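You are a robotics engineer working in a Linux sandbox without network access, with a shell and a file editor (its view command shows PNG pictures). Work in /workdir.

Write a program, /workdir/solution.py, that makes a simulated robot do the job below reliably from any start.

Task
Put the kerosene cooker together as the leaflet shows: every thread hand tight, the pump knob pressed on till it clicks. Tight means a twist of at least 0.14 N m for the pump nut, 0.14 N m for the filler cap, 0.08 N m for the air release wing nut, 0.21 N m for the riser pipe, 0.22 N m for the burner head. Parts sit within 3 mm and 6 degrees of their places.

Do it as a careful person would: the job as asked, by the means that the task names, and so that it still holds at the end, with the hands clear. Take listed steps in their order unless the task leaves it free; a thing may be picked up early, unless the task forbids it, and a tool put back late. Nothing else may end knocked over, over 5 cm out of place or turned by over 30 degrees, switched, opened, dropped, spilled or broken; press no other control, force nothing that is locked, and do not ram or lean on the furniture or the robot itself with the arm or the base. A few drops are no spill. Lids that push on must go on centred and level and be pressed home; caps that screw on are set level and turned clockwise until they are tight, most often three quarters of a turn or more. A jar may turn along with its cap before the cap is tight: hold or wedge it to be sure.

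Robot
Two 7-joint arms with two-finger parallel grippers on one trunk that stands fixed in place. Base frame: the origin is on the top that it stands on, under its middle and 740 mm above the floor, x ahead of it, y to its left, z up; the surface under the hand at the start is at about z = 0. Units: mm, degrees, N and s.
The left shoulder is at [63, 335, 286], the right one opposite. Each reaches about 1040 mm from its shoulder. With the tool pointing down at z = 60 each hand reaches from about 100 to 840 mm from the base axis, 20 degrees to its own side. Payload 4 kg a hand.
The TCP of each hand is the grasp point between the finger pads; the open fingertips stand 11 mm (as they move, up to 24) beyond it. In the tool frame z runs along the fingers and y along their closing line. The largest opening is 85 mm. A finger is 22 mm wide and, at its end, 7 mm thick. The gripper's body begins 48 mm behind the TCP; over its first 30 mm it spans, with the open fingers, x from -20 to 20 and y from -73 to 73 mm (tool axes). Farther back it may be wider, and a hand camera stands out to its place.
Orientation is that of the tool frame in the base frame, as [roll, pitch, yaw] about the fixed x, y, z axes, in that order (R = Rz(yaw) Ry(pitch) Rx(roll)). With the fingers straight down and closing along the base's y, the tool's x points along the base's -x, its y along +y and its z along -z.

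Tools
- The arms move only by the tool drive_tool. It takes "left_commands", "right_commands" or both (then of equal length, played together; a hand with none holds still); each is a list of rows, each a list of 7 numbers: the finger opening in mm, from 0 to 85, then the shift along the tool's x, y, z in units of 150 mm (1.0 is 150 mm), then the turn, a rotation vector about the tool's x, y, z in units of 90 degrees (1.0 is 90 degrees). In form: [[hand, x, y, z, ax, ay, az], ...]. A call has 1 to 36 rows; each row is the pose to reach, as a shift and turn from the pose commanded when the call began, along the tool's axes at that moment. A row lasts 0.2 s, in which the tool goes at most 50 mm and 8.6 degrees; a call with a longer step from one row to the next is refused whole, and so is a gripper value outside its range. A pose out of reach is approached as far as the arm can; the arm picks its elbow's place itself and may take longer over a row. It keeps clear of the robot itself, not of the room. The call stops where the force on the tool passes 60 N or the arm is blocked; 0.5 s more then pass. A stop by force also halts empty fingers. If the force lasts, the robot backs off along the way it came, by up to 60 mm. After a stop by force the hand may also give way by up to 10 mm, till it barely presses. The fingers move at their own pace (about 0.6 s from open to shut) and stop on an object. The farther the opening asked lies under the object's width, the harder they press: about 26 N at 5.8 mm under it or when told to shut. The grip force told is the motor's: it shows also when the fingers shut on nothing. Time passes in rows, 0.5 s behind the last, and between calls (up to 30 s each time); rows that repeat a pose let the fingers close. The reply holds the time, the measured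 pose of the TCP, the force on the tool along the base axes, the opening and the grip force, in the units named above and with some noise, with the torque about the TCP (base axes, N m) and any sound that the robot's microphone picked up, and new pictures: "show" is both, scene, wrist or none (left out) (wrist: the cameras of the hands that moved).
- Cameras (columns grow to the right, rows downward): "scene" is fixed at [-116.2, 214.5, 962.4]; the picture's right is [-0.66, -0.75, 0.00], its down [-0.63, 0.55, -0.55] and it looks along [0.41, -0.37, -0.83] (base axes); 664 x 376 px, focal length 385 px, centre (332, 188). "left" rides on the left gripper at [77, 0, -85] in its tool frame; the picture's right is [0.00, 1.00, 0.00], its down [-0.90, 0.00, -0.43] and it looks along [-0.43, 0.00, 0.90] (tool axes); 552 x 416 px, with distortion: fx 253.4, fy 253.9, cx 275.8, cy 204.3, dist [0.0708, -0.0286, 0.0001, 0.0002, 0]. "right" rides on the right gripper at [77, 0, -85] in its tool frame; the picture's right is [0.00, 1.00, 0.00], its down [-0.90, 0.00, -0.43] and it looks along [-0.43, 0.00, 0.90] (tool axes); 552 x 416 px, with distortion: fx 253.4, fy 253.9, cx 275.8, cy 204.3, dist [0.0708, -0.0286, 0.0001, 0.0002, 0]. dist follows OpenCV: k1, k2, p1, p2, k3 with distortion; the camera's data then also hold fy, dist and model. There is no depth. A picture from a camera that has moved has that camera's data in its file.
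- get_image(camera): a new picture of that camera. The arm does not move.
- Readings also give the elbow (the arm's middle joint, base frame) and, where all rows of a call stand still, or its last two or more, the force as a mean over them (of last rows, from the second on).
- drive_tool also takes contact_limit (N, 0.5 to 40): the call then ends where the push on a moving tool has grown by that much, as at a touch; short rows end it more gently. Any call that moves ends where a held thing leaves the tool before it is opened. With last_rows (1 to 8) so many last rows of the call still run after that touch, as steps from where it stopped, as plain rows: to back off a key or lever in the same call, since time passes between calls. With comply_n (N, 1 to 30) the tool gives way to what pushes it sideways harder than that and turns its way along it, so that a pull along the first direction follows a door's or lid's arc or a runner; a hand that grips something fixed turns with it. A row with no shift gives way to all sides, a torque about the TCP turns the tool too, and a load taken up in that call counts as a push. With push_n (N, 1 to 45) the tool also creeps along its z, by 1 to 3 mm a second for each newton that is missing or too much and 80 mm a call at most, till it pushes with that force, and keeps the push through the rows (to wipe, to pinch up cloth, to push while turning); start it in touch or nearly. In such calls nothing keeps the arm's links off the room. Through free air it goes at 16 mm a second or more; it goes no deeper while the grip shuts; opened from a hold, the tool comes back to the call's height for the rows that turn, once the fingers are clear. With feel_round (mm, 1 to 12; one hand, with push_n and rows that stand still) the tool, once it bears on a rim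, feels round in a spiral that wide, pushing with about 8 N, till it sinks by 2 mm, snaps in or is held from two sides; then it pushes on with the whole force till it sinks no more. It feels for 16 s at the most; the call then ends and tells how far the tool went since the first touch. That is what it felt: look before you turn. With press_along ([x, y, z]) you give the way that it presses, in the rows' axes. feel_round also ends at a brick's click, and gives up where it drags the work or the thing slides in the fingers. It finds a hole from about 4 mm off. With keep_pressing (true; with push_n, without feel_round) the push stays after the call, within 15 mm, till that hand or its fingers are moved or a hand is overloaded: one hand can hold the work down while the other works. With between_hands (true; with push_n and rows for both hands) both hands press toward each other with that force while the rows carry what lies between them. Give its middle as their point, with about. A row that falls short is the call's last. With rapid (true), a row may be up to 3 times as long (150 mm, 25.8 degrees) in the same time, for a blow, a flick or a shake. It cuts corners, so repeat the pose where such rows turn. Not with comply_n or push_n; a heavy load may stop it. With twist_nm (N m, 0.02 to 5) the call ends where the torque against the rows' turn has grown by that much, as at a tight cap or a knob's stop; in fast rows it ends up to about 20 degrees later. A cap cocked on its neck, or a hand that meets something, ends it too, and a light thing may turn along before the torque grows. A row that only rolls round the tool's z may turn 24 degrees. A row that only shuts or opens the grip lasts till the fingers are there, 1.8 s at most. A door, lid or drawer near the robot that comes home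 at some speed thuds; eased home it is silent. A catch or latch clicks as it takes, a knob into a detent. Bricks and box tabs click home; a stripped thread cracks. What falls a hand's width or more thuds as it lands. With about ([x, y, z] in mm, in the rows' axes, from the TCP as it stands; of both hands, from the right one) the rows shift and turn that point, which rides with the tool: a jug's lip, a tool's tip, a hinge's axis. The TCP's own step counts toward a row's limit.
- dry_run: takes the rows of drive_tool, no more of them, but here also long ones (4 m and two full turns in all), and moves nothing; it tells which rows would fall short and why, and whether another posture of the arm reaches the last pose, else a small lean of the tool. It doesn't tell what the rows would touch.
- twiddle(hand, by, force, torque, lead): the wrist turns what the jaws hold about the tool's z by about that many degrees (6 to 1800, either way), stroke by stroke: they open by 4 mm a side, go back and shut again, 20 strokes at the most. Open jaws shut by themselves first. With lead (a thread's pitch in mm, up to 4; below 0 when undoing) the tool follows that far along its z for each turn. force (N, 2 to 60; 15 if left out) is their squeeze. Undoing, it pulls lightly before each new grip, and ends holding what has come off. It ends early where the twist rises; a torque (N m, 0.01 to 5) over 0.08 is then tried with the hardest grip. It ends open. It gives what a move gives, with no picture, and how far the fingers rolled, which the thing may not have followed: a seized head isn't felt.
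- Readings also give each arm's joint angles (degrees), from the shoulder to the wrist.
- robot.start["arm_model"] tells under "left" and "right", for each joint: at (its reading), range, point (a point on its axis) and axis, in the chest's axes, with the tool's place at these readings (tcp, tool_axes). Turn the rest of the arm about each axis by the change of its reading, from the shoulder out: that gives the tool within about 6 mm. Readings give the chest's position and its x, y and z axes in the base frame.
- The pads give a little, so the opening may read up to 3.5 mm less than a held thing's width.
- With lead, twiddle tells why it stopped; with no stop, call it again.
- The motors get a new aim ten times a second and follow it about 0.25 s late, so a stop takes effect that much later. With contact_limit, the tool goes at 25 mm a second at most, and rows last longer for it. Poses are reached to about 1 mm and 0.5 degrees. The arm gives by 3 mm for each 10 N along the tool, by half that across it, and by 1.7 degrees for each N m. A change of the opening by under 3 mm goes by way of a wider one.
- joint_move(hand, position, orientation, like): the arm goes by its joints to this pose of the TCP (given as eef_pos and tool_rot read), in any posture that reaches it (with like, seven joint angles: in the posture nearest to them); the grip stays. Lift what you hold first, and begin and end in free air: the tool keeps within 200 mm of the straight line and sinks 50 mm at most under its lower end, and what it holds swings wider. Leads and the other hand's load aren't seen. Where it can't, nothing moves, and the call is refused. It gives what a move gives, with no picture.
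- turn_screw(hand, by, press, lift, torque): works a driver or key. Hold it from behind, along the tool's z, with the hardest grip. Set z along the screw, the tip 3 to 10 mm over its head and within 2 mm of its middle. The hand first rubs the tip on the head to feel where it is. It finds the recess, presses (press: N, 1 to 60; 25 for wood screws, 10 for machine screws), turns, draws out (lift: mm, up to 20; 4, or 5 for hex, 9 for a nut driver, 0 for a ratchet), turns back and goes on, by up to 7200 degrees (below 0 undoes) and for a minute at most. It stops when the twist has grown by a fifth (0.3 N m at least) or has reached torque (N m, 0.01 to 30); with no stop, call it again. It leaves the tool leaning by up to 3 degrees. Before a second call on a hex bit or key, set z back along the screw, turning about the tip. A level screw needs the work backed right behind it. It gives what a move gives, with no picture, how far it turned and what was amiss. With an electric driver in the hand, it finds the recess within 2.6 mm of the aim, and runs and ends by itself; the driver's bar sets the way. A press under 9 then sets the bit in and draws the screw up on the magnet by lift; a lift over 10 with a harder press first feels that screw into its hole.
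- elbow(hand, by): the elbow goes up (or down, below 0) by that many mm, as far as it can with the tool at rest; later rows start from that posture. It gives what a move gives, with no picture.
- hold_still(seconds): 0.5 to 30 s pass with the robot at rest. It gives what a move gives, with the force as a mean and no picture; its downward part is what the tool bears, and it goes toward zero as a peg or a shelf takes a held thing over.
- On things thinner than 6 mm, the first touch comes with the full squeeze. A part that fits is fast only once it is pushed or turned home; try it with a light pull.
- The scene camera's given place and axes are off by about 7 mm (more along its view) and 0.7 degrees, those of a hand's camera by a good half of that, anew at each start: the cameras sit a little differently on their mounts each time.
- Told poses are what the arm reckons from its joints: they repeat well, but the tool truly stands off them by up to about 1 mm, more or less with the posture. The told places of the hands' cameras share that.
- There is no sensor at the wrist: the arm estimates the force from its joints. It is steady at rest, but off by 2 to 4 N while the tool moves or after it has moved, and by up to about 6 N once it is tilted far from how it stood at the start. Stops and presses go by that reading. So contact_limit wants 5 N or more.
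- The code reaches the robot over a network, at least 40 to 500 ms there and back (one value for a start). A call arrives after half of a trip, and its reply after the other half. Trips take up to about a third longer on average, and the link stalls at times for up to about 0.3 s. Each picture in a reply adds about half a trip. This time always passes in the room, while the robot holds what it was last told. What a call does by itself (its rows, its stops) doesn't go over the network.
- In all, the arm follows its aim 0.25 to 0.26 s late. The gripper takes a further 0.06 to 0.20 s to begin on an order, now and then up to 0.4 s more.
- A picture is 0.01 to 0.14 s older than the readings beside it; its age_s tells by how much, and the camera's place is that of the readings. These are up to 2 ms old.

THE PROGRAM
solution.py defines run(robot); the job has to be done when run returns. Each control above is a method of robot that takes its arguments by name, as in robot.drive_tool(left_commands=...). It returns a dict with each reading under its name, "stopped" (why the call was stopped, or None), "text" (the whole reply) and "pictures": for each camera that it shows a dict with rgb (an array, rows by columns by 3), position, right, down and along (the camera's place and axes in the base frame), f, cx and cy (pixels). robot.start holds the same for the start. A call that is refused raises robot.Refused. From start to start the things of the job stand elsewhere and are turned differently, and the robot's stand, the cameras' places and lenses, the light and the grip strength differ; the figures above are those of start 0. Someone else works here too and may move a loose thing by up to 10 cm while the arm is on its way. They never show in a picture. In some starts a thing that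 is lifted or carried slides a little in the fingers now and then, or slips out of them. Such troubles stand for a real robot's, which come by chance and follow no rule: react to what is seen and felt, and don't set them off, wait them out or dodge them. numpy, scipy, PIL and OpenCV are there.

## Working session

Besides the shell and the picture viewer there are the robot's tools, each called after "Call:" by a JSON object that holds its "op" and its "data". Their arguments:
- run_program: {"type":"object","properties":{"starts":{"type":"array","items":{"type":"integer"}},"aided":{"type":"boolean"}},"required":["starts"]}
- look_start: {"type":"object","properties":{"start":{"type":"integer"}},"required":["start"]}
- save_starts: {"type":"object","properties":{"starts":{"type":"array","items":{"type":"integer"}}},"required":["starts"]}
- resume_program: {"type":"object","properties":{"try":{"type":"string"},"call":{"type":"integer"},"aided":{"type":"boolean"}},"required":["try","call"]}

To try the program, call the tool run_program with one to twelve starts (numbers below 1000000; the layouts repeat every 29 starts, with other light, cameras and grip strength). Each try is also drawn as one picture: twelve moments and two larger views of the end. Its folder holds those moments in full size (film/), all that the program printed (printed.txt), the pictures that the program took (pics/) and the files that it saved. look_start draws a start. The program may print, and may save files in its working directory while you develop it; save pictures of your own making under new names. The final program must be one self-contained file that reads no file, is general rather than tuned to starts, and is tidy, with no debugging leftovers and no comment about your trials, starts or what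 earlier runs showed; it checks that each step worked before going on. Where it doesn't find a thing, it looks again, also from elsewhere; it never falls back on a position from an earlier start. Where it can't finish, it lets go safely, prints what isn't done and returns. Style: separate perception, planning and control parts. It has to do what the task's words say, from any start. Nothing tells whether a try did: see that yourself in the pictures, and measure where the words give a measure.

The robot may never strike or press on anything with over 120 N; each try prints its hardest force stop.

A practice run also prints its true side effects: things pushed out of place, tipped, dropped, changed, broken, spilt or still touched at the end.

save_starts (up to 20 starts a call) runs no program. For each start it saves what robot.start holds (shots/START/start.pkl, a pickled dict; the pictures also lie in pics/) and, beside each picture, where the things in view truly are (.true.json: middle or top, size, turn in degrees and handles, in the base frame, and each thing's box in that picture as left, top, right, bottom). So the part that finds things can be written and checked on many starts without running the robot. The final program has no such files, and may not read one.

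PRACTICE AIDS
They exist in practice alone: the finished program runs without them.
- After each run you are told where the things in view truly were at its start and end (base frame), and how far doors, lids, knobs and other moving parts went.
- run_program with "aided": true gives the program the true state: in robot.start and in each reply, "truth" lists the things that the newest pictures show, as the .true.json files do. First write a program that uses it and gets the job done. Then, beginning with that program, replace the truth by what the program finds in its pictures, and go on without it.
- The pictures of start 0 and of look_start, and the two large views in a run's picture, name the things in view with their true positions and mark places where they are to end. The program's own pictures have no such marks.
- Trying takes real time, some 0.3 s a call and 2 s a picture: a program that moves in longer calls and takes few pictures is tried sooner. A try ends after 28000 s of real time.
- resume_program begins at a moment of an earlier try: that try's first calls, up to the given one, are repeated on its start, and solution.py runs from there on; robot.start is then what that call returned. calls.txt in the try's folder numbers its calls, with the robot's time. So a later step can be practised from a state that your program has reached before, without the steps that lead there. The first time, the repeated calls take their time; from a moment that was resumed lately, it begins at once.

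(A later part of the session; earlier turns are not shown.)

```bash
cd /workdir; ls; wc -l src/*; cat devcfg.json; cat build.sh; ls runs | tail -15
```

```text
base1.py
build.sh
c1.py
c10.py
c11.py
c12.py
c13.py
c13new.log
c13old.log
c1_018_start14.pkl
c1_018_start18.pkl
c1_018_start3.pkl
c1_019_start0.pkl
c1_019_start1.pkl
c1_019_start16.pkl
c1_019_start21.pkl
c1_019_start25.pkl
c1_019_start3.pkl
c1_019_start4.pkl
c1_019_start7.pkl
c1_019_start9.pkl
c1_020_start1.pkl
c1_020_start10.pkl
c1_020_start11.pkl
c1_020_start12.pkl
c1_020_start16.pkl
c1_020_start17.pkl
c1_020_start2.pkl
c1_020_start25.pkl
c1_020_start5.pkl
c1_020_start6.pkl
c1_020_start7.pkl
c1_020_start8.pkl
c1a.log
c1b.log
c2.py
c3.py
c4.py
c5.py
c6.py
c7.py
c7a.log
c7b.log
c8.py
c9.py
cam.py
d1.py
dev.py
devcfg.json
e1.py
e10.py
e11.py
e2.py
e3.py
e4.py
e5.py
e6.py
e7.py
e8.py
e9.py
ed.py
ed1.py
ed2.py
ed3.py
exp.py
f1.py
f2.py
g1.py
g10.py
g11.py
g12.py
g2.py
g3.py
g4.py
g5.py
g6.py
g7.py
g8.py
g9.py
h1.py
h2.py
h3.py
h4.py
h5.py
h6.py
h7.py
h8.py
mon.sh
mont.py
old
p1.py
p10.py
p2.py
p3.py
p30.py
p4.py
p5.py
p6.py
p7.py
p8.py
p9.py
pics
plib.py
pre.py
q1.py
q2.py
q3.py
r1.py
r2.py
r3.py
r4.py
r5.py
r6.py
r7.py
r8.py
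reg.py
rp.py
runs
shots
solution.py
src
st.py
st2.py
st3.py
st4.py
start0
t1.png
t1.py
t10.py
t11.py
t12.py
t13.py
t14.py
t15.py
t16.py
t17.py
t2.py
t3.py
t4.py
t5.py
t6.py
t7.py
t8.py
t9.py
tab.py
tankdims.py
tidy1.py
tk.py
tmp
trace.py
v1.py
v2.py
v3.py
w1.py
w2.py
watch.sh
   128 src/a_head.py
   153 src/b_shapes.py
    46 src/c_hand.py
   195 src/c_kinds.py
   237 src/d_view.py
    30 src/e_calib.py
   532 src/e_find.py
    52 src/f_kin.py
    97 src/g_room.py
   161 src/i_route.py
    42 src/j_survey.py
   226 src/k_grasp.py
   151 src/l_arm.py
   275 src/m_bench.py
   381 src/n_job.py
  2706 total
{"all":{"time":3600,"setbacks":20}}
#!/bin/bash
# usage: build.sh [extra files]
cd /workdir
cat src/a_head.py src/b_shapes.py src/c_hand.py src/c_kinds.py src/d_view.py src/e_calib.py src/e_find.py src/f_kin.py src/g_room.py src/i_route.py src/j_survey.py src/k_grasp.py src/l_arm.py src/m_bench.py src/n_job.py "$@" > solution.py
python -c "import ast;ast.parse(open('solution.py').read())" && wc -l solution.py
025_start111
026_start110
027_start110
028_start103
028_start104
028_start108
028_start112
028_start116
028_start117
028_start118
028_start119
028_start120
028_start124
028_start125
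028_start128
```

```bash
cd /workdir; cat src/l_arm*; cat src/i_route*
```

```text
# =============================================================================
# Control: the arms
# =============================================================================


class Setback(Exception):
    """Something didn't work out as planned; `spot` tells where a part was lost, if one was."""

    def __init__(self, message, spot=None):
        super().__init__(message)
        self.spot = spot


class Refusal(Setback):
    """The robot won't make a move."""


class Impasse(Exception):
    """The job can't be finished."""


@dataclass
class Load:
    """A part in a hand."""
    kind: Kind
    grip: Grip          # as it was planned
    held: np.ndarray    # its pose in the tool's frame, as it was last seen
    origin: np.ndarray  # where it was taken from


class Arm:
    """One arm with its hand and camera; `aim` is the pose that the tool was last told to take."""

    def __init__(self, robot, side):
        self.robot, self.side, self.load, self.sounds = robot, side, None, []
        self.linkage = Linkage(robot.start["arm_model"][side], np.array(robot.start["chest position"]))
        self.note(robot.start)
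        self.aim, self.opening = self.pose, min(85.0, self.width)
        self.told_mount = inverse(self.pose) @ camera_pose(robot.start["pictures"][side])
        self.lens = Lens(self.told_mount)

    def note(self, reply):
        read = {key[len(self.side) + 1:]: value for key, value in reply.items() if key.startswith(self.side)}
        self.pose = pose_of(read["eef_pos"], Rotation.from_euler("xyz", read["tool_rot"], degrees=True).as_matrix())
        self.joints, self.width, self.squeeze = np.array(read["joint angles"]), read["width"], read["gripper_force"]
        self.twist = read["wrist_torque"][2]
        self.fell_short = any("out of reach" in key for key in read)
        self.sounds.append(str(reply.get("heard", "")))

    def call(self, control, **arguments):
        try:
            reply = getattr(self.robot, control)(**arguments)
        except self.robot.Refused as refusal:
            raise Refusal(f"the {self.side} arm refused a move ({refusal})") from None
        before = self.pose[:3, 3]
        self.note(reply)
        if self.load and not self.holds(self.load.grip.hold):
            self.aim, way, hold, self.load = self.pose, self.pose[:3, 3] - before, self.load.grip.hold, None
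            self.grip(hold.width + SEAT_GAP)
            raise Setback("it slipped out of the fingers", self.pose[:3, 3] - min(200, np.linalg.norm(way)) * unit(way))
        return reply

    def holds(self, hold):
        return self.width > hold.width - min(4.5, 0.45 * hold.width)

    @property
    def posture(self):
        return Posture(self.joints, self.aim)

    @property
    def outline(self):
        return skeleton(self.linkage, self.joints)[0]

    @property
    def cargo(self):
        """Points of the part in the hand, in the tool's frame."""
        if not self.load:
            return np.zeros((0, 3))
        return carry(self.load.held, self.load.kind.points[::1 + len(self.load.kind.points) // 200])

    def drive(self, poses, opening=None, **options):
        """Lead the tool through the poses, a row each, and then set the fingers; tell whether it was stopped."""
        rows = [(self.opening, pose) for pose in poses]
        if opening is not None:
            rows.append((float(np.clip(opening, 0, 85)), poses[-1] if poses else self.aim))
        for first in range(0, len(rows), 36):
            openings, goals = zip(*rows[first:first + 36])
            steps = [inverse(self.aim) @ goal for goal in goals]
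            turns = unwrapped(map(rotation_vector, steps))
            commands = np.c_[openings, [step[:3, 3] / 150 for step in steps], turns / 90]
            self.reply = self.call("drive_tool", **{self.side + "_commands": commands.round(6).tolist()}, **options)
            stopped = self.reply["stopped"]
            if stopped or "push_n" in options:
                self.aim = nearest_on_way([self.aim, *goals], self.pose) if "row's line" in str(stopped) else self.pose
                return True
            self.aim, self.opening = goals[-1], openings[-1]
            if self.fell_short and np.linalg.norm((self.pose - self.aim)[:3, 3]) > 3:
                self.aim = self.pose
                raise Setback(f"the {self.side} arm fell short of its aim")
        return False

    def glide(self, pose, pace=35):
        """Go to a pose along a straight line, at most `pace` millimetres a row."""
        if self.drive(straight_line(self.aim, pose, pace)):
            raise Setback(f"the {self.side} hand met something")

    def probe(self, pose, force, pace=2):
        """Go slowly toward a pose until the hand meets a force; tell whether it did."""
        return self.drive(straight_line(self.aim, pose, pace), contact_limit=force)

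    def feel_round(self):
        """Rub a held part in a spiral on what it bears on, until it sinks in."""
        self.drive([self.aim] * 2, push_n=8, feel_round=4, press_along=(-self.aim[2, :3]).tolist())

    def swing(self, goal):
        """Go to a posture by the joints; where the robot finds no way itself, lead the tool along the planned one."""
        angles = Rotation.from_matrix(goal.pose[:3, :3]).as_euler("xyz", degrees=True)
        try:
            stopped = self.call("joint_move", hand=self.side, position=goal.pose[:3, 3].tolist(),
                                orientation=angles.tolist(), like=goal.joints.tolist())["stopped"]
            self.aim = self.pose if stopped else goal.pose
        except Refusal:
            way = [step.pose for step in (self.posture, *passage(self.linkage, self.posture, goal), goal)]
            stopped = self.drive([pose for a, b in itertools.pairwise(way) for pose in straight_line(a, b, 35)])
        if stopped:
            raise Setback(f"the {self.side} arm was stopped on its way")

    def follow(self, route):
        for goal in route.postures:
            if goes_straight(self.posture, goal):
                self.glide(goal.pose)
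            else:
                self.swing(goal)

    def grip(self, opening):
        self.drive([], opening)

    def lift_elbow(self):
        """Rolling the hand to and fro lets the elbow sag sideways; bring it back on top, clear of the work."""
        if abs(self.joints[2]) > 30:
            self.glide((raised(self.linkage, self.aim, CRUISE - self.aim[2, 3]) or self.posture).pose)
            self.call("elbow", hand=self.side, by=300)

    def look(self):
        """Take a picture, in free air."""
        self.drive([self.aim], show="wrist")
        picture = self.reply["pictures"][self.side]
        self.aim = pose_of(self.pose[:3, 3], camera_pose(picture)[:3, :3] @ self.told_mount[:3, :3].T)
        return View(picture, self.lens, self.aim, self.width)


CRUISE = 335.0                  # height of the tool's centre on its way from place to place
ROW_TURN, ROW_ROLL = 8.0, 23.0  # how far the tool may turn in a row, and how far if it only rolls
MAST = np.concatenate([beads([(0, 0, 0), (0, 0, 110)]) + 30 * bearing(60 * k) for k in range(6)]
                      + [beads([(0, 0, 110), (-190, 0, 900)])])


def skeleton(linkage, joints):
    """Points along the middle of an arm, from its foot to its palm, and the pose of its tool."""
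    bones, tool = linkage.bones(joints)
    return beads([linkage.foot, *bones, carry(tool, (0, 0, -60))]), tool


def robot_gap(linkage, joints, width, others):
    """How much room an arm has to spare toward its own foot, the camera mast and the other arm's points."""
    line, tool = skeleton(linkage, joints)
    hand = carry(tool, hand_points(width))
    return min(cdist(hand, line[:22]).min() - 58, cdist(hand, MAST).min() - 45, cdist(line[12:], MAST).min() - 90,
               cdist(hand, others).min() - 62, cdist(line, others).min() - 132)


@dataclass(eq=False)
class Posture:
    joints: np.ndarray
    pose: np.ndarray


def posture(linkage, pose):
    joints = linkage.solve(pose)
    return None if joints is None else Posture(joints, pose)


def raised(linkage, pose, most):
    """The posture straight above a pose, as high as the arm gets up to `most`; None if that is no height at all."""
    return next(filter(None, (posture(linkage, shift(z=rise) @ pose) for rise in np.arange(most, 15, -15))), None)


def column(linkage):
    """Points of the part of an arm that can't make way."""
    return beads([linkage.foot, linkage.foot + 600 * Z])


def is_free(room, linkage, goal, other):
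    """Whether a posture is known to be clear of everything, once the other arm has made way."""
    return (room.trespass(carry(goal.pose, hand_points(85.0)) - 10 * Z) == 0 and room.clearance(goal.pose, 85.0) > 15
            and robot_gap(linkage, goal.joints, 85.0, column(other)) > 10)


def parkings(room, linkage, other):
    """The postures in which an arm can wait, those turned farthest from the other arm first."""
    sides = np.sign(linkage.foot[1]) * np.arange(105, -46, -15)
    goals = (posture(linkage, hand_down(linkage.foot + out * bearing(side) + CRUISE * Z, side))
             for side in sides for out in (420, 300))
    return [goal for goal in goals if goal and is_free(room, linkage, goal, other)]


def waypoints(linkage, end, cruise):
    """Sets of postures that lead up or back from one end of a route, and on to an easy place at cruising height."""
    above = raised(linkage, end.pose, cruise - end.pose[2, 3])
    behind = posture(linkage, end.pose @ shift(z=-100)) if end.pose[2, 2] > -0.94 else None
    out = (end.pose[:3, 3] - linkage.foot) * [1, 1, 0]
    place = linkage.foot + unit(out) * np.clip(np.linalg.norm(out), 300, 480) + cruise * Z
    easy = linkage.solve(hand_down(place, heading(out)))
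    if easy is not None:
        easy[6] = end.joints[6]
        easy = Posture(easy, linkage.bones(easy)[1])
    return [via for via in ([], [above], [behind], [easy], [above, easy], [behind, easy]) if all(via)]


def goes_straight(a, b):
    """Whether the tool is led along a line between two postures, rather than swung by the joints."""
    way, change = (b.pose - a.pose)[:3, 3], np.abs(b.joints - a.joints)
    parallel = np.abs(b.pose - a.pose)[:3, :3].max() < 0.1 and change.max() < 90
    slight = change[:6].max() < 15 and change[6] < 40
    return slight or parallel and (math.hypot(*way[:2]) < 10 or np.linalg.norm(way) < 110)


def passage(linkage, a, b):
    """The postures at short intervals between two others."""
    change, way = np.abs(b.joints - a.joints), inverse(a.pose) @ b.pose
    for share in np.linspace(0, 1, 4 + int(change[:6].max() / 2.5 + change[6] / 12))[1:-1]:
        joints = a.joints + share * (b.joints - a.joints)
        if goes_straight(a, b):
            yield Posture(joints, a.pose @ nudge(share * np.r_[way[:3, 3], rotation_vector(way)]))
        else:
            yield Posture(joints, linkage.bones(joints)[1])


@dataclass
class Route:
    postures: list
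    blocked: bool       # by something known or by the robot itself
    trespass: float     # how much farther than its start it leads into space that isn't known to be free


def plan_route(room, linkage, start, goal, width, load, others):
    """The best way between two postures; `load` holds the points of what the hand carries, in the tool's frame."""
    moving = np.concatenate([hand_points(width), load])
    cruise = CRUISE + max(0.0, moving[:, 2].max() - 60)

    @lru_cache(maxsize=None)
    def margins(here):
        """The gaps to things and to the robot, and what they and any trespass cost."""
        points = np.concatenate([carry(here.pose, moving), skeleton(linkage, here.joints)[0][30:-12] - 50 * Z])
        gaps, trespass = room.gaps(points, 30), room.trespass(points)
        spare = robot_gap(linkage, here.joints, width, others)
        cost = ((1 - gaps / 30) ** 2).sum() + max(0.0, 1 - spare / 20) + 0.3 * trespass
        return np.array([gaps.min(), spare, trespass, cost])

    @lru_cache(maxsize=None)
    def troubles(a, b):
        """How often a leg is blocked, how far it trespasses, and its cost; it may be as tight as the route's ends."""
        gaps, spares, trespasses, costs = np.array([margins(here) for here in passage(linkage, a, b)]).T
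        gap = min((margins(end)[0] for end in (a, b) if end in (start, goal)), default=30) - 3
        least_gap, least_spare = np.clip(gap, 0 if goes_straight(a, b) else 6, 12), min(margins(start)[1] - 3, -15)
        blocked = ((gaps < least_gap) | (spares < least_spare)).sum()
        trespass = np.maximum(0, trespasses - margins(start)[2]).sum()
        return np.array([blocked, trespass, costs.sum() + 1000 * blocked + 0.3])

    best, least = None, math.inf
    for out, back in itertools.product(waypoints(linkage, start, cruise), waypoints(linkage, goal, cruise)):
        legs, total = list(itertools.pairwise([start, *out, *back[::-1], goal])), np.zeros(3)
        for leg in legs:
            total += troubles(*leg) if total[2] + 0.3 < least else math.inf
        if total[2] < least:
            postures = [step for leg in legs for step in gentle_steps(linkage, *leg)]
            best, least = Route(postures, total[0] > 0, total[1]), total[2]
    return best


def gentle_steps(linkage, a, b):
    """Split a move of the joints until the tool stays near the straight line in each piece."""
    path = np.array([linkage.bones(joints)[1][:3, 3] for joints in np.linspace(a.joints, b.joints, 9)])
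    strays = np.linalg.norm(path - np.linspace(path[0], path[-1], 9), axis=1).max() > 140
    if not goes_straight(a, b) and (strays or path[:, 2].min() < path[[0, -1], 2].min() - 30):
        middle = Posture((a.joints + b.joints) / 2, linkage.bones((a.joints + b.joints) / 2)[1])
        return gentle_steps(linkage, a, middle) + gentle_steps(linkage, middle, b)
    return [b]


def straight_line(start, end, pace):
    """Poses of the tool a row apart, from just after one pose to another."""
    change = inverse(start) @ end
    way, twist = change[:3, 3], rotation_vector(change)
    row_turn = ROW_ROLL if np.abs([*way, *twist[:2]]).max() < 1e-6 else ROW_TURN
    count = max(1, math.ceil(np.linalg.norm(way) / pace), math.ceil(np.linalg.norm(twist) / row_turn))
    return [start @ shift(*way * k / count) @ turn(twist, k / count) for k in range(1, count + 1)]


def arc(frame, grip, start, end, gently=False):
    """Poses of the tool a row apart, as a part in its grip turns about the z of a frame between two angles."""
    rolls_only = np.abs(grip[:2, 2:]).max() < 1e-6 and not gently
    count = math.ceil(abs(end - start) / (ROW_ROLL if rolls_only else ROW_TURN))
    return [frame @ turn(Z, angle) @ grip for angle in np.linspace(start, end, count + 1)]


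def nearest_on_way(poses, pose):
    """The pose on the straight way through some poses that is nearest to another."""
    way = [poses[0], *(step for a, b in itertools.pairwise(poses) for step in straight_line(a, b, 0.1))]
    return min(way, key=lambda step: np.linalg.norm((step - pose)[:3, 3]))
```

```bash
cd /workdir; cat src/m_bench*
```

```text
# =============================================================================
# Control: getting about, and keeping track of where things are
# =============================================================================


class Bench:
    """Both arms in their room."""

    AHEAD = np.array([400.0, 0.0, 0.0])     # where the search for the work begins

    def __init__(self, robot):
        self.arms = [Arm(robot, side) for side in ("left", "right")]
        self.room = Room([arm.linkage.foot for arm in self.arms])
        self.cameras, self.tank = [], None
        self.fitted = {}    # the parts on the cooker, each with its pose on the tank
        self.mirages = []   # accounts of parts that a near look didn't bear out
        self.doubts = []    # accounts that it neither bore out nor refuted

    def arm_of(self, linkage):
        return next(arm for arm in self.arms if arm.linkage is linkage)

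    def partner(self, arm):
        return next(other for other in self.arms if other is not arm)

    def route(self, arm, goal):
        return plan_route(self.room, arm.linkage, arm.posture, goal, arm.opening, arm.cargo, self.partner(arm).outline)

    def park(self, arm, goals):
        """Bring an arm to the first of some postures to which it has a safe way."""
        for goal in goals[:6]:
            route = self.route(arm, goal)
            if not route.blocked and route.trespass < 10:
                return arm.follow(route)

    def make_way(self, arm, busy):
        """Move an arm aside if that brings it clearly farther from some points."""
        def crowding(joints):
            return np.sum(np.maximum(0, 1 - cdist(skeleton(arm.linkage, joints)[0][14:], busy).min(1) / 330) ** 2)

        arm.lift_elbow()
        wanted = 0.7 * crowding(arm.joints) - 0.1
        goals = [goal for goal in parkings(self.room, arm.linkage, self.partner(arm).linkage)
                 if crowding(goal.joints) < wanted]
        goals.sort(key=lambda goal: crowding(goal.joints) + abs(goal.joints[0] - arm.joints[0]) / 300)
        self.park(arm, goals)

    def travel(self, arm, pose, daring=True):
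        """Bring a tool to a pose, with the other arm out of the way; only a daring move may graze unseen space."""
        goal, partner = posture(arm.linkage, pose), self.partner(arm)
        if goal is None:
            raise Setback(f"the {arm.side} arm can't reach the place")
        arm.lift_elbow()
        way = np.linspace(arm.joints, goal.joints, 5)
        self.make_way(partner, np.concatenate([skeleton(arm.linkage, joints)[0][14:] for joints in way]))
        route = self.route(arm, goal)
        if route.blocked and daring:
            self.park(partner, parkings(self.room, partner.linkage, arm.linkage))
            route = self.route(arm, goal)
        if route.blocked or route.trespass > 10 and not daring:
            raise Setback(f"the {arm.side} arm has no free way")
        arm.follow(route)

    def look(self, arm):
        view = arm.look().mask_fingers()
        self.room.carve(view)
        self.room.refresh()
        return view

    def view_from(self, arm, pose):
        """A picture from a pose, or None if the hand can't get there safely."""
        goal = posture(arm.linkage, pose)
        if goal is None or not is_free(self.room, arm.linkage, goal, self.partner(arm).linkage):
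            return None
        try:
            self.travel(arm, pose, daring=False)
            if arm.opening < 85:
                arm.grip(85)
            return self.look(arm)
        except Setback:
            return None

    def explore(self, coverage, middle, radius, count, thorough=False):
        """Take up to so many pictures of the table around a point, each from where it adds most."""
        views = []
        for _ in range(count):
            for linkage, pose in coverage.ranked(middle, radius, thorough):
                view = self.view_from(self.arm_of(linkage), pose)
                if view:
                    coverage.add(view, linkage)
                    views.append(view)
                    break
            else:
                break
        return views

    def first_views(self, arm):
        """Look around on the spot, and learn from the pictures how the camera sits and how it sees the table."""
        roll, views = turn(Z, -60 * np.sign(arm.joints[6] * arm.linkage.signs[6])), []
        for opening in (85, 45, 12):
            arm.drive(straight_line(arm.aim, arm.aim @ roll, 1) if views else [], opening)
            views.append(arm.look())
        calibrate_on_pads(views)
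        arm.lens.learn_table([view.mask_fingers() for view in views])
        for view in views:
            self.room.carve(view)
        self.room.refresh()
        self.cameras.append((arm.linkage, views[0]))
        return views

    def views_around(self, point, height, arms=None):
        """Pictures of a point from up to three sides, each taken only when it is asked for."""
        def effort(arm):
            return abs(flat_distance(arm.linkage.foot, point) - 450) + 0.4 * flat_distance(arm.aim[:3, 3], point)

        sides = []
        for arm, rise in itertools.product(arms or sorted(self.arms, key=effort), (0, 90)):
            out = (point - arm.linkage.foot) * [1, 1, 0]
            stand = arm.linkage.foot + unit(out) * np.clip(np.linalg.norm(out), 260, 640) + (height + rise) * Z
            rolls = sorted((-120, 0, 120), key=lambda roll: abs(roll + arm.joints[6] * arm.linkage.signs[6]))
            for side in heading(out) + np.array(rolls) if flat_distance(stand, point) < 130 else ():
                is_new = all(abs(wrapped(side - other)) > 65 for other in sides)
                view = is_new and self.view_from(arm, hand_down(stand, side))
                if view:
                    sides.append(side)
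                    yield view

    def tank_views(self, arm):
        """Look at the tank from all around, and correct the camera's mount by it."""
        views = list(self.views_around(self.tank.middle, 175, [arm]))
        if len(views) > 1:
            self.tank.pose = calibrate_on_tank(views, self.tank.pose, self.room.apart_from(self.tank))
        return views

    def survey(self):
        """Find the tank and everything that belongs to it."""
        views = [view for arm in self.arms for view in self.first_views(arm)]
        coverage = Coverage(self.room, self.cameras, views)
        for radius in (450, 600, 800):
            views += self.explore(coverage, self.AHEAD, radius, 5)
            self.tank = find_large(views, Chart(views, self.AHEAD, radius + 150, 5.0), TANK, [])
            if self.tank and self.tank.quality > LIKELY:
                break
        else:
            raise Impasse("the tank is nowhere to be seen")
        self.room.add(self.tank)
        views += self.explore(coverage, self.tank.middle, 600, 12)
        self.list_large(views, (BOARD, RACK, PAN_SUPPORT), self.tank.middle, 750)
        for arm in self.arms:
            views += self.tank_views(arm)
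        self.list_large(views, (BOARD, RACK, PAN_SUPPORT), self.tank.middle, 750)
        self.list_small(views, SMALL_PARTS, self.tank.middle, 630)
        for thing in sorted(self.loose(*SMALL_PARTS), key=lambda thing: -thing.quality):
            self.settle(views, thing.kind, self.tank.middle, 630)

    def loose(self, *kinds):
        return [thing for thing in self.room.things if thing.kind in kinds and thing not in self.fitted]

    def list_large(self, views, kinds, middle, radius):
        """Find some large things anew around a point, and the rods with their holder."""
        chart = Chart(views, middle, radius, 5.0)
        for kind in kinds:
            rods = [rod for rod in self.loose(*RODS) if kind is RACK and in_rack(rod, self.room.things)]
            stale = self.loose(kind) + rods
            scenery = [thing for thing in self.room.things if thing not in stale]
            found = find_large(views, chart, kind, scenery, [thing.pose for thing in self.loose(kind)])
            least = np.clip(0.8 * max((thing.quality for thing in stale), default=0), DOUBTFUL, LIKELY)
            if found and found.quality > least:
                self.room.remove(*stale)
                self.room.add(found, *(find_rods(views, found, scenery + [found], stale) if kind is RACK else ()))

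    def list_small(self, views, kinds, middle, radius):
        """Find some small parts anew around a point."""
        self.room.remove(*self.loose(*kinds))
        chart = Chart(views, middle, radius)
        for thing in find_small(views, chart, kinds, self.room.things, self.room.open_ground(), self.mirages):
            self.room.add(thing, *stand_under(thing, self.room.things))

    def likeliest_loose(self, kind):
        return max(self.loose(kind), key=lambda thing: thing.quality, default=None)

    def replace(self, thing, seen, least=0.0):
        """Put a new account of a part in the place of the old, and tell it; without a good one, that was a mirage."""
        self.room.remove(thing)
        if seen and seen.quality > least:
            self.room.add(seen, *stand_under(seen, self.room.things))
            return seen
        self.mirages.append(thing)
        if seen and seen.quality > max(DOUBTFUL, least - 0.08):
            self.doubts.append(seen)
        return None

    def scrutinise(self, thing, least=FAIR):
        """Look at a doubtful part from near by; tell it if it proves real, or may be where no camera gets near."""
        views, seen = (), thing
        for view in self.views_around(thing.middle, max(130, thing.points[:, 2].max() + 50)):
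            views += (view,)
            seen = find_again(views, thing, self.room.apart_from(thing))
            if seen.quality > SURE and seen.is_level or len(views) > 1 and not 0.2 < seen.quality < SURE:
                break
        seen = Thing(seen.kind, seen.pose, seen.quality, seen.edges, views)
        return self.replace(thing, seen, least if views else least - 0.08)

    def settle(self, views, kind, middle, radius):
        """The small part listed from some pictures; if a near look refutes it, the next best takes its place."""
        for _ in range(3):
            thing = self.likeliest_loose(kind)
            if not thing or thing.quality > SURE and thing.is_level or self.scrutinise(thing):
                return self.likeliest_loose(kind)
            self.list_small(views, [kind], middle, radius)
        return None

    def recognise(self, views, kind, middle, radius):
        """The part of a kind that pictures around a point show, or None."""
        if kind in SMALL_PARTS:
            self.list_small(views, [kind], middle, radius)
            return self.settle(views, kind, middle, radius)
        self.list_large(views, [RACK if kind in RODS else kind], middle, radius + RACK.radius)
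        stray = kind in RODS and find_stray_rod(views, kind, middle, radius + kind.radius, self.room.things)
        if stray and credible(stray) and not in_rack(stray, self.room.things):
            self.room.add(stray)
            stray = self.scrutinise(stray, SURE - 0.05)
            if stray:
                return stray
        found = self.likeliest_loose(kind)
        is_near = found and flat_distance(found.middle, middle) < radius + kind.radius
        return found if is_near and credible(found) else None

    def search(self, kind, spot=None):
        """Look for a part around the spot where it was lost, if there is one, and then all over the table.

        Only where all that shows nothing does a doubtful sighting count."""
        coverage, views = Coverage(self.room, self.cameras, []), []
        stages = [(self.tank.middle, 650, 12), (self.tank.middle, 800, 8)]
        if spot is not None:
            views += itertools.islice(self.views_around(spot, 210), 2)
            stages = [(spot, 150, 0), (spot, 330, 5), *stages]
        for middle, radius, count in stages:
            views += self.explore(coverage, middle, radius, count, thorough=True)
            found = views and self.recognise(views, kind, middle, radius)
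            if found:
                return found
        found = likeliest(thing for thing in self.doubts if thing.kind is kind)
        if not found:
            raise Impasse(f"the {kind.name} is nowhere to be seen")
        self.doubts.remove(found)
        self.room.add(found)
        return found

    def confirm(self, arm, thing):
        """The part as it shows from a hand that is closing in on it; at a new place it has to show more clearly."""
        seen = follow_up(self.look(arm), thing, self.room.apart_from(thing))
        unmoved = bool(seen) and np.linalg.norm(seen.middle - thing.middle) < 4
        least = min(LIKELY - 0.05 - 0.1 * thing.quality, 0.8 * thing.quality if thing.views else 1)
        if not self.replace(thing, seen, least if unmoved else LIKELY):
            raise Setback("it isn't where it was seen", thing.middle)
        seen.quality = max(seen.quality, unmoved * thing.quality)
        return seen

    def count_as_fitted(self, thing):
        self.fitted[thing] = inverse(self.tank.pose) @ thing.pose
        self.room.remove(thing)
        self.room.add(thing)

    def sight_cooker(self, view, in_front):
        """Bring the pose of the tank and of all that is on it up to date."""
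        parts = [(thing.kind, place) for thing, place in self.fitted.items()]
        found = find_cooker(view, self.tank.pose, parts, in_front)
        if found.quality < DOUBTFUL:
            raise Setback("the cooker can't be made out")
        self.tank.pose = found.pose
        for thing, place in self.fitted.items():
            thing.pose = found.pose @ place
        self.room.refresh()
```

```bash
cd /workdir; cat src/n_job.py
```

```text
# =============================================================================
# Control: putting the cooker together
# =============================================================================

SQUEEZE = 8.0           # how far under a part's width the fingers are told to shut
FIRM_TWIST = 0.3        # N m: more than any thread needs, and less than turns the tank along
PECKS = (0, 1.8, -1.8, 3.6, -3.6)   # where along the pads to try a part that lands on a rim
ATTEMPTS = 24           # how often a part may be picked up or looked for


class Job:
    """Carries out the steps of the leaflet."""

    def __init__(self, robot):
        self.bench = Bench(robot)
        self.planner = Planner(self.bench.room, [arm.linkage for arm in self.bench.arms])
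        self.arm = self.bench.arms[0]   # the arm that worked last
        self.goal = self.arm.aim        # and where it was sent

    def carry_out(self, step):
        """Fetch the part for a step and mount it; after a setback, find it again and start over."""
        lost, staged, self.planner.shunned = None, False, []
        for _ in range(ATTEMPTS):
            try:
                self.put_back(self.arm)
                thing, lost = self.locate(step, lost), None
                if not step.needs_force and self.is_seated(thing, step):
                    return self.bench.count_as_fitted(thing)
                plan = self.take(thing, step, staged)
                if plan.spot is None:
                    return self.mount(self.arm, step)
                self.set_down(self.arm, plan.spot)
                staged = True
            except Setback as setback:
                print(f"{step.kind.name}: {setback}")
                self.planner.shunned.append((self.arm.linkage, self.goal))
                lost, staged = lost if setback.spot is None else setback.spot, False
        raise Impasse(f"the {step.kind.name} could not be mounted")

    def approach(self, arm, pose):
        self.arm, self.goal = arm, pose
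        self.bench.travel(arm, pose)

    def locate(self, step, lost):
        """Find the part for a step; one that was lost at a spot over its seat may have dropped onto that."""
        if lost is None:
            return self.bench.likeliest_loose(step.kind) or self.bench.search(step.kind)
        seat = self.seat_of(step)[:3, 3]
        if max(flat_distance(lost, seat), flat_distance(self.arm.aim[:3, 3], seat)) < 50 + step.kind.radius:
            self.back_off(self.arm, step.kind.holds[0].width + SEAT_GAP)
            seen = self.inspect_seat(self.arm, step)
            if seen.quality > LIKELY or credible(seen) and not step.thread:
                self.bench.room.add(seen)
                return seen
            if seen.quality > FAINT and not step.needs_force and self.is_seated(seen, step):
                self.bench.doubts.append(seen)
        return self.bench.search(step.kind, lost)

    def plan(self, thing, step, staged):
        """How to take a part; one that was set down for a better grip shouldn't be set down the same way again."""
        for most_tilt in [tilt_of(thing.pose) - 45] * staged + [tilt_of(thing.pose) + 10]:
            plan = self.planner.choose(thing, step, self.bench.tank.pose, most_tilt, self.arm.linkage)
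            if plan:
                return plan
        self.bench.replace(thing, None)
        raise Setback("there is no way to take it", thing.middle)

    def take(self, thing, step, staged):
        """Close in on a part, looking at it on the way, and lift it; tell the plan."""
        for allowed in (6, 6, 9, 12):
            plan = self.plan(thing, step, staged)
            arm, part = self.bench.arm_of(plan.linkage), plan.part
            self.approach(arm, self.planner.stand_off(arm.linkage, part @ plan.grip.pose).pose)
            arm.grip(plan.grip.hold.width + PICK_GAP)
            for nearer in (False, True):
                if nearer:
                    arm.glide(part @ plan.grip.pose @ shift(z=-45))
                thing = self.bench.confirm(arm, thing)
                part = turned_like(thing.kind, thing.pose, plan.part)
                if pose_gap(part, plan.part, thing.kind.radius) > allowed:
                    break
            else:
                self.lift(arm, thing, part, plan.grip)
                return plan
        raise Setback("the pictures of it don't agree")

    def lift(self, arm, thing, part, grip):
        tool, opening = part @ grip.pose, arm.opening
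        arrived = not arm.probe(tool, 10, pace=5) or pose_gap(arm.pose, tool, 0) < 2
        if arrived and lies_flat(thing, self.bench.room.things):
            arm.probe(shift(z=-7) @ tool, 5, pace=1)
            arm.glide(shift(z=0.5) @ arm.aim)
        if arrived:
            arm.grip(grip.hold.width - SQUEEZE)
        if not arrived or not arm.holds(grip.hold) or arm.width > grip.hold.width + 2.5:
            arm.grip(opening)
            arm.glide(tool @ shift(z=-60))
            self.bench.replace(thing, None)
            complaint = "the fingers didn't close on it" if arrived else "the hand met something on the way to it"
            raise Setback(complaint, thing.middle)
        error = (inverse(arm.pose) @ part - inverse(grip.pose))[:3, 3]
        arm.load = Load(thing.kind, grip, shift(error[0], 0, error[2]) @ inverse(grip.pose), part)
        self.bench.room.remove(thing)
        above = raised(arm.linkage, tool, self.planner.lift_needed(thing.kind, part))
        arm.glide((above or self.planner.stand_off(arm.linkage, tool)).pose, 20)

    def check_hold(self, arm):
        """Look at the part in a hand, which may have slid; tell the view."""
        view = arm.look().mask_fingers()
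        seen = find_in_hand(view, arm.load.kind, arm.load.held, self.bench.room.things)
        if seen.quality > DOUBTFUL:
            arm.load.held = seen.pose
        return view

    def back_off(self, arm, opening):
        """Let go, and draw the hand back."""
        arm.load = None
        if arm.opening < opening:
            arm.grip(opening)
        if posture(arm.linkage, arm.aim @ shift(z=-45)):
            arm.glide(arm.aim @ shift(z=-45), 15)

    def lower(self, arm, height, give, offsets=(0,)):
        """Lower the held part until it rests within `give` of a height, trying it at some offsets along the pads."""
        start, aside = arm.aim, unit(np.cross(arm.aim[:3, 1], Z))

        def excess():
            return (arm.pose @ arm.load.held)[2, 3] - height

        for offset in offsets:
            if offset:
                arm.glide(shift(z=start[2, 3] - arm.aim[2, 3]) @ arm.aim, 8)
                arm.glide(shift(*offset * aside) @ start)
            goal = shift(z=-excess() - 7) @ arm.aim
            rests = arm.probe(goal, 6) or pose_gap(arm.pose, goal, 0) > 3.5
            if excess() <= give:
                return rests
        return False

    def set_down(self, arm, spot):
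        """Stand the held part on the table, or a rod in its hole."""
        load, in_hole = arm.load, arm.load.kind in RODS and tilt_of(spot) < 30
        self.approach(arm, shift(z=45) @ spot @ inverse(load.held))
        self.check_hold(arm)
        arm.glide(shift(z=38 if in_hole else 8) @ spot @ inverse(load.held))
        self.lower(arm, spot[2, 3], 15, PECKS if in_hole else (0,))
        self.bench.room.add(Thing(load.kind, spot))
        self.back_off(arm, load.grip.hold.width + SEAT_GAP)

    def put_back(self, arm):
        """Return what a failed attempt has left in a hand, turning the hand as it was when it took it."""
        load = arm.load
        if load:
            spot = pose_of(load.origin[:3, 3], (load.origin @ load.grip.pose @ load.held)[:3, :3])
            lowest = [carry(pose, load.kind.hull)[:, 2].min() for pose in (load.origin, spot)]
            self.set_down(arm, shift(z=lowest[0] - lowest[1]) @ spot)

    def mount(self, arm, step):
        opening = arm.load.grip.hold.width + SEAT_GAP
        spin, sweep = self.insert(arm, step)
        screwing = step.thread and Screwing(arm, step, spin, sweep)
        if screwing:
            self.screw_home(screwing)
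        elif step.needs_force:
            self.click_home(arm)
        self.back_off(arm, opening)
        seen = self.inspect_seat(arm, step)
        seated = self.is_seated(seen, step)
        if screwing and seen.quality > LIKELY and not seated:
            self.return_to(screwing, seen)
            screwing.undo()
        if not step.needs_force and not (credible(seen) and seated):
            raise Setback("it doesn't sit in its place", seen.middle)
        as_felt = Thing(step.kind, self.seat_of(step) @ turn(Z, spin))
        self.bench.count_as_fitted(seen if seen.quality > LIKELY and seated else as_felt)

    def screw_home(self, screwing):
        """Tighten a part; where the fingers lose it and it stays on its thread, take hold of it there again."""
        seen = None
        for least in (DOUBTFUL, DOUBTFUL, FAIR, LIKELY):
            try:
                if seen:
                    self.return_to(screwing, seen)
                    screwing.take_hold(screwing.angle)
                return screwing.tighten()
            except Setback:
                if screwing.is_off:
                    raise
                self.back_off(screwing.arm, screwing.opening)
                seen = self.inspect_seat(screwing.arm, screwing.step)
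                if seen.quality < least:
                    raise
        raise Impasse(f"the {screwing.step.kind.name} can't be screwed home")

    def return_to(self, screwing, seen):
        """Put the open fingers around a part that is on its thread."""
        arm, tool = screwing.arm, screwing.rejoin(self.seat_of(screwing.step), seen.pose)
        self.approach(arm, tool @ shift(z=-45))
        arm.grip(screwing.opening)
        if arm.probe(tool, 10, pace=5):
            raise Setback("the hand met something on the way to it", seen.middle)

    def align(self, arm, step):
        """Bring the held part to just above what it goes onto; tell its turn there and the sweep of a stroke."""
        load, tank = arm.load, self.bench.tank

        def tool(height):
            return tank.pose @ shift(*step.at, step.entry + height) @ turn(Z, spin) @ inverse(load.held)

        for _ in range(4):
            slid = pose_gap(inverse(load.held), load.grip.pose, 30) > 3
            grip = Grip(load.grip.hold, inverse(load.held), 1) if slid else load.grip
            cost, spin, sweep = self.planner.seating(arm.linkage, grip, step, tank.pose)
            if cost == math.inf:
                raise Setback("this grip can't seat it")
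            self.approach(arm, tool(HOVER))
            for height, lower, allowed in ((HOVER, 7, 6), (7, 2.5, 2.5)):
                view = self.check_hold(arm)
                self.bench.sight_cooker(view, [(load.kind.solids, view.tool @ load.held)])
                if pose_gap(arm.aim, tool(height), 20) > allowed:
                    break
                arm.glide(tool(lower), 8)
            else:
                return spin, sweep
        raise Setback("it can't be lined up")

    def insert(self, arm, step):
        """Lower the held part until it rests on its seat or thread; tell its turn and the sweep of a stroke."""
        for by_feel in (False, False, True, True):
            spin, sweep = self.align(arm, step)
            start = arm.aim
            if self.lower(arm, step.rest, step.give, (0,) if by_feel else PECKS):
                return spin, sweep
            if by_feel:
                arm.feel_round()
                if self.lower(arm, step.rest, step.give):
                    return spin, sweep
            arm.glide(shift(z=start[2, 3] - arm.aim[2, 3] + 10) @ arm.aim, 8)
        raise Setback("it doesn't go on")

    def click_home(self, arm):
        for force in (18, 30):
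            arm.probe(shift(z=-16) @ arm.aim, force)
            if any("snap" in sound for sound in arm.sounds[-4:]):
                return
        arm.glide(shift(z=30) @ arm.aim, 8)
        raise Setback("it doesn't click")

    def seat_of(self, step):
        return self.bench.tank.pose @ step.place

    def is_seated(self, thing, step):
        return np.linalg.norm((thing.pose - self.seat_of(step))[:3, 3]) < 2.5 and tilt_of(thing.pose) < 5

    def inspect_seat(self, arm, step):
        """The part as it sits on the cooker; while there is doubt, look at it from other sides too."""
        room, views = self.bench.room, []
        seen = expected = Thing(step.kind, self.seat_of(step), 0.0)
        at_hand = [arm.look().mask_fingers()] if flat_distance(arm.aim[:3, 3], expected.middle) < 130 else []
        around = self.bench.views_around(expected.middle, step.seat + step.kind.height + 70)
        room.add(expected)
        try:
            for view in itertools.chain(at_hand, around):
                views.append(view)
                self.bench.sight_cooker(view, [expected.body])
                seen = find_on_cooker(views, step.kind, self.seat_of(step), room.apart_from(expected))
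                if seen.quality > LIKELY and self.is_seated(seen, step):
                    break
        finally:
            room.remove(expected)
        return seen

    def stand_clear(self):
        """Put down what a hand still holds, and take both hands away from the work."""
        for arm in self.bench.arms:
            try:
                self.put_back(arm)
                if self.bench.tank:
                    self.bench.make_way(arm, beads([self.bench.tank.middle, self.bench.tank.middle + 500 * Z]))
            except Setback as setback:
                print(f"while standing clear: {setback}")


class Screwing:
    """Turns a part that rests on its thread, stroke by stroke."""

    def __init__(self, arm, step, spin, sweep):
        self.arm, self.step, self.load, self.hold = arm, step, arm.load, arm.load.grip.hold
        self.first, self.last, self.angle, self.turned = spin, spin - sweep, spin, 0.0
        part = arm.aim @ arm.load.held
        self.frame = shift(*part[:3, 3]) @ turn(Z, heading(part[:3, 0]) - spin)
        self.grip, self.opening = inverse(arm.load.held), turning_width(step.kind, self.hold) + SEAT_GAP
        self.needed, self.is_off = 360 * step.thread.travel / step.thread.pitch, False

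    def sunk(self, turned):
        return shift(z=-np.clip(turned, 0, self.needed) * self.step.thread.pitch / 360) @ self.frame

    def stroke(self, end, limit=FIRM_TWIST):
        """Turn the part until an angle or a twist is reached, and let go of it; tell whether it resisted."""
        arm, turned = self.arm, self.turned + self.angle - end
        poses = arc(shift(z=-0.5) @ self.sunk(turned), self.grip, self.angle, end, gently=turned > self.needed - 120)
        stopped = arm.drive(poses + poses[-1:], twist_nm=limit)
        if stopped:
            middle = (self.angle + end) / 2
            end = middle + heading((inverse(self.frame @ turn(Z, middle)) @ arm.aim @ inverse(self.grip))[:3, 0])
        self.turned, self.angle, twist = self.turned + self.angle - end, end, arm.twist
        arm.load = None
        arm.grip(self.opening)
        return stopped or twist - arm.twist > limit

    def take_hold(self, start):
        """Turn the open hand back to an angle, or as far as a flat part allows, and close it again."""
        arm, period = self.arm, self.step.kind.period
        if not self.hold.is_round:
            start = self.angle + period * int((start - self.angle) / period + 0.03 * np.sign(start - self.angle))
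        self.grip, self.frame[2, 3] = self.load.grip.pose, self.step.rest
        poses = arc(self.sunk(self.turned), self.grip, self.angle, start)
        stopped = arm.drive(straight_line(arm.aim, poses[0], 10) + poses[1:], self.hold.width - SQUEEZE)
        self.angle, self.load.held = start, inverse(self.grip)
        if stopped or not arm.holds(self.hold):
            raise Setback("the fingers lost it between two strokes", self.frame[:3, 3])
        arm.load = self.load

    def tighten(self):
        """Go on until the part resists at the end of its thread.

        A round part may lag behind the pads, and a twist may be felt where there is none, so it has to resist twice."""
        stops, resisted = [], False
        lag, early, proofs = (90, 12, 2) if self.hold.is_round else (-1, 1, 1)
        while self.turned < self.needed + 720:
            overdue = self.turned > self.needed + lag
            sweep = 15 if overdue and not self.hold.is_round else 40 if resisted else 360
            limit = self.step.thread.tight + 0.06 if overdue else FIRM_TWIST
            resisted = self.stroke(max(self.last, self.angle - sweep), limit)
            if resisted:
                stops.append(self.turned)
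            is_stuck = len(stops) > 2 and stops[-1] - stops[-3] < 25
            if is_stuck or sum(stop > self.needed - early for stop in stops) == proofs:
                return None if self.turned > 0.6 * self.needed else self.undo()
            self.take_hold(self.first)
        self.pull("the thread didn't catch")

    def rejoin(self, seat, part):
        """Go by the poses at which the seat and the part on it are seen now; tell that of the tool for taking hold."""
        behind = self.first - heading(seat[:3, :3].T @ part[:3, 0])
        self.frame, self.grip = shift(z=self.step.thread.travel) @ seat, self.load.grip.pose
        self.angle = self.first if self.hold.is_round else self.first - behind % self.step.kind.period
        return self.sunk(self.turned) @ turn(Z, self.angle) @ self.grip

    def pull(self, complaint):
        """Pull lightly at the part: it is a setback if it comes off; if it stays, let go of it."""
        arm, start = self.arm, self.arm.aim
        if not arm.probe(shift(z=self.step.entry + 10 - (start @ self.load.held)[2, 3]) @ start, 7):
            self.is_off = True
            raise Setback(complaint)
        arm.load = None
        arm.drive([start], self.opening)

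    def undo(self):
        """Unscrew a part that has jammed, and lift it off."""
        self.turned = min(self.turned, self.needed)
        for _ in range(2 + int((self.turned + 100) / (self.first - self.last))):
            self.take_hold(self.last)
            self.stroke(self.first, 2 * FIRM_TWIST)
        self.take_hold(self.angle)
        self.pull("it jammed on the thread")
        raise Impasse(f"the {self.step.kind.name} neither goes home nor comes off")


def run(robot):
    job, steps = Job(robot), list(STEPS)
    try:
        job.bench.survey()
        while steps:
            job.carry_out(steps[0])
            print(f"{steps.pop(0).kind.name}: done")
    except (Setback, Impasse) as trouble:
        print(f"Stopped: {trouble}. Not done: {', '.join(step.kind.name for step in steps)}.")
    job.stand_clear()
```

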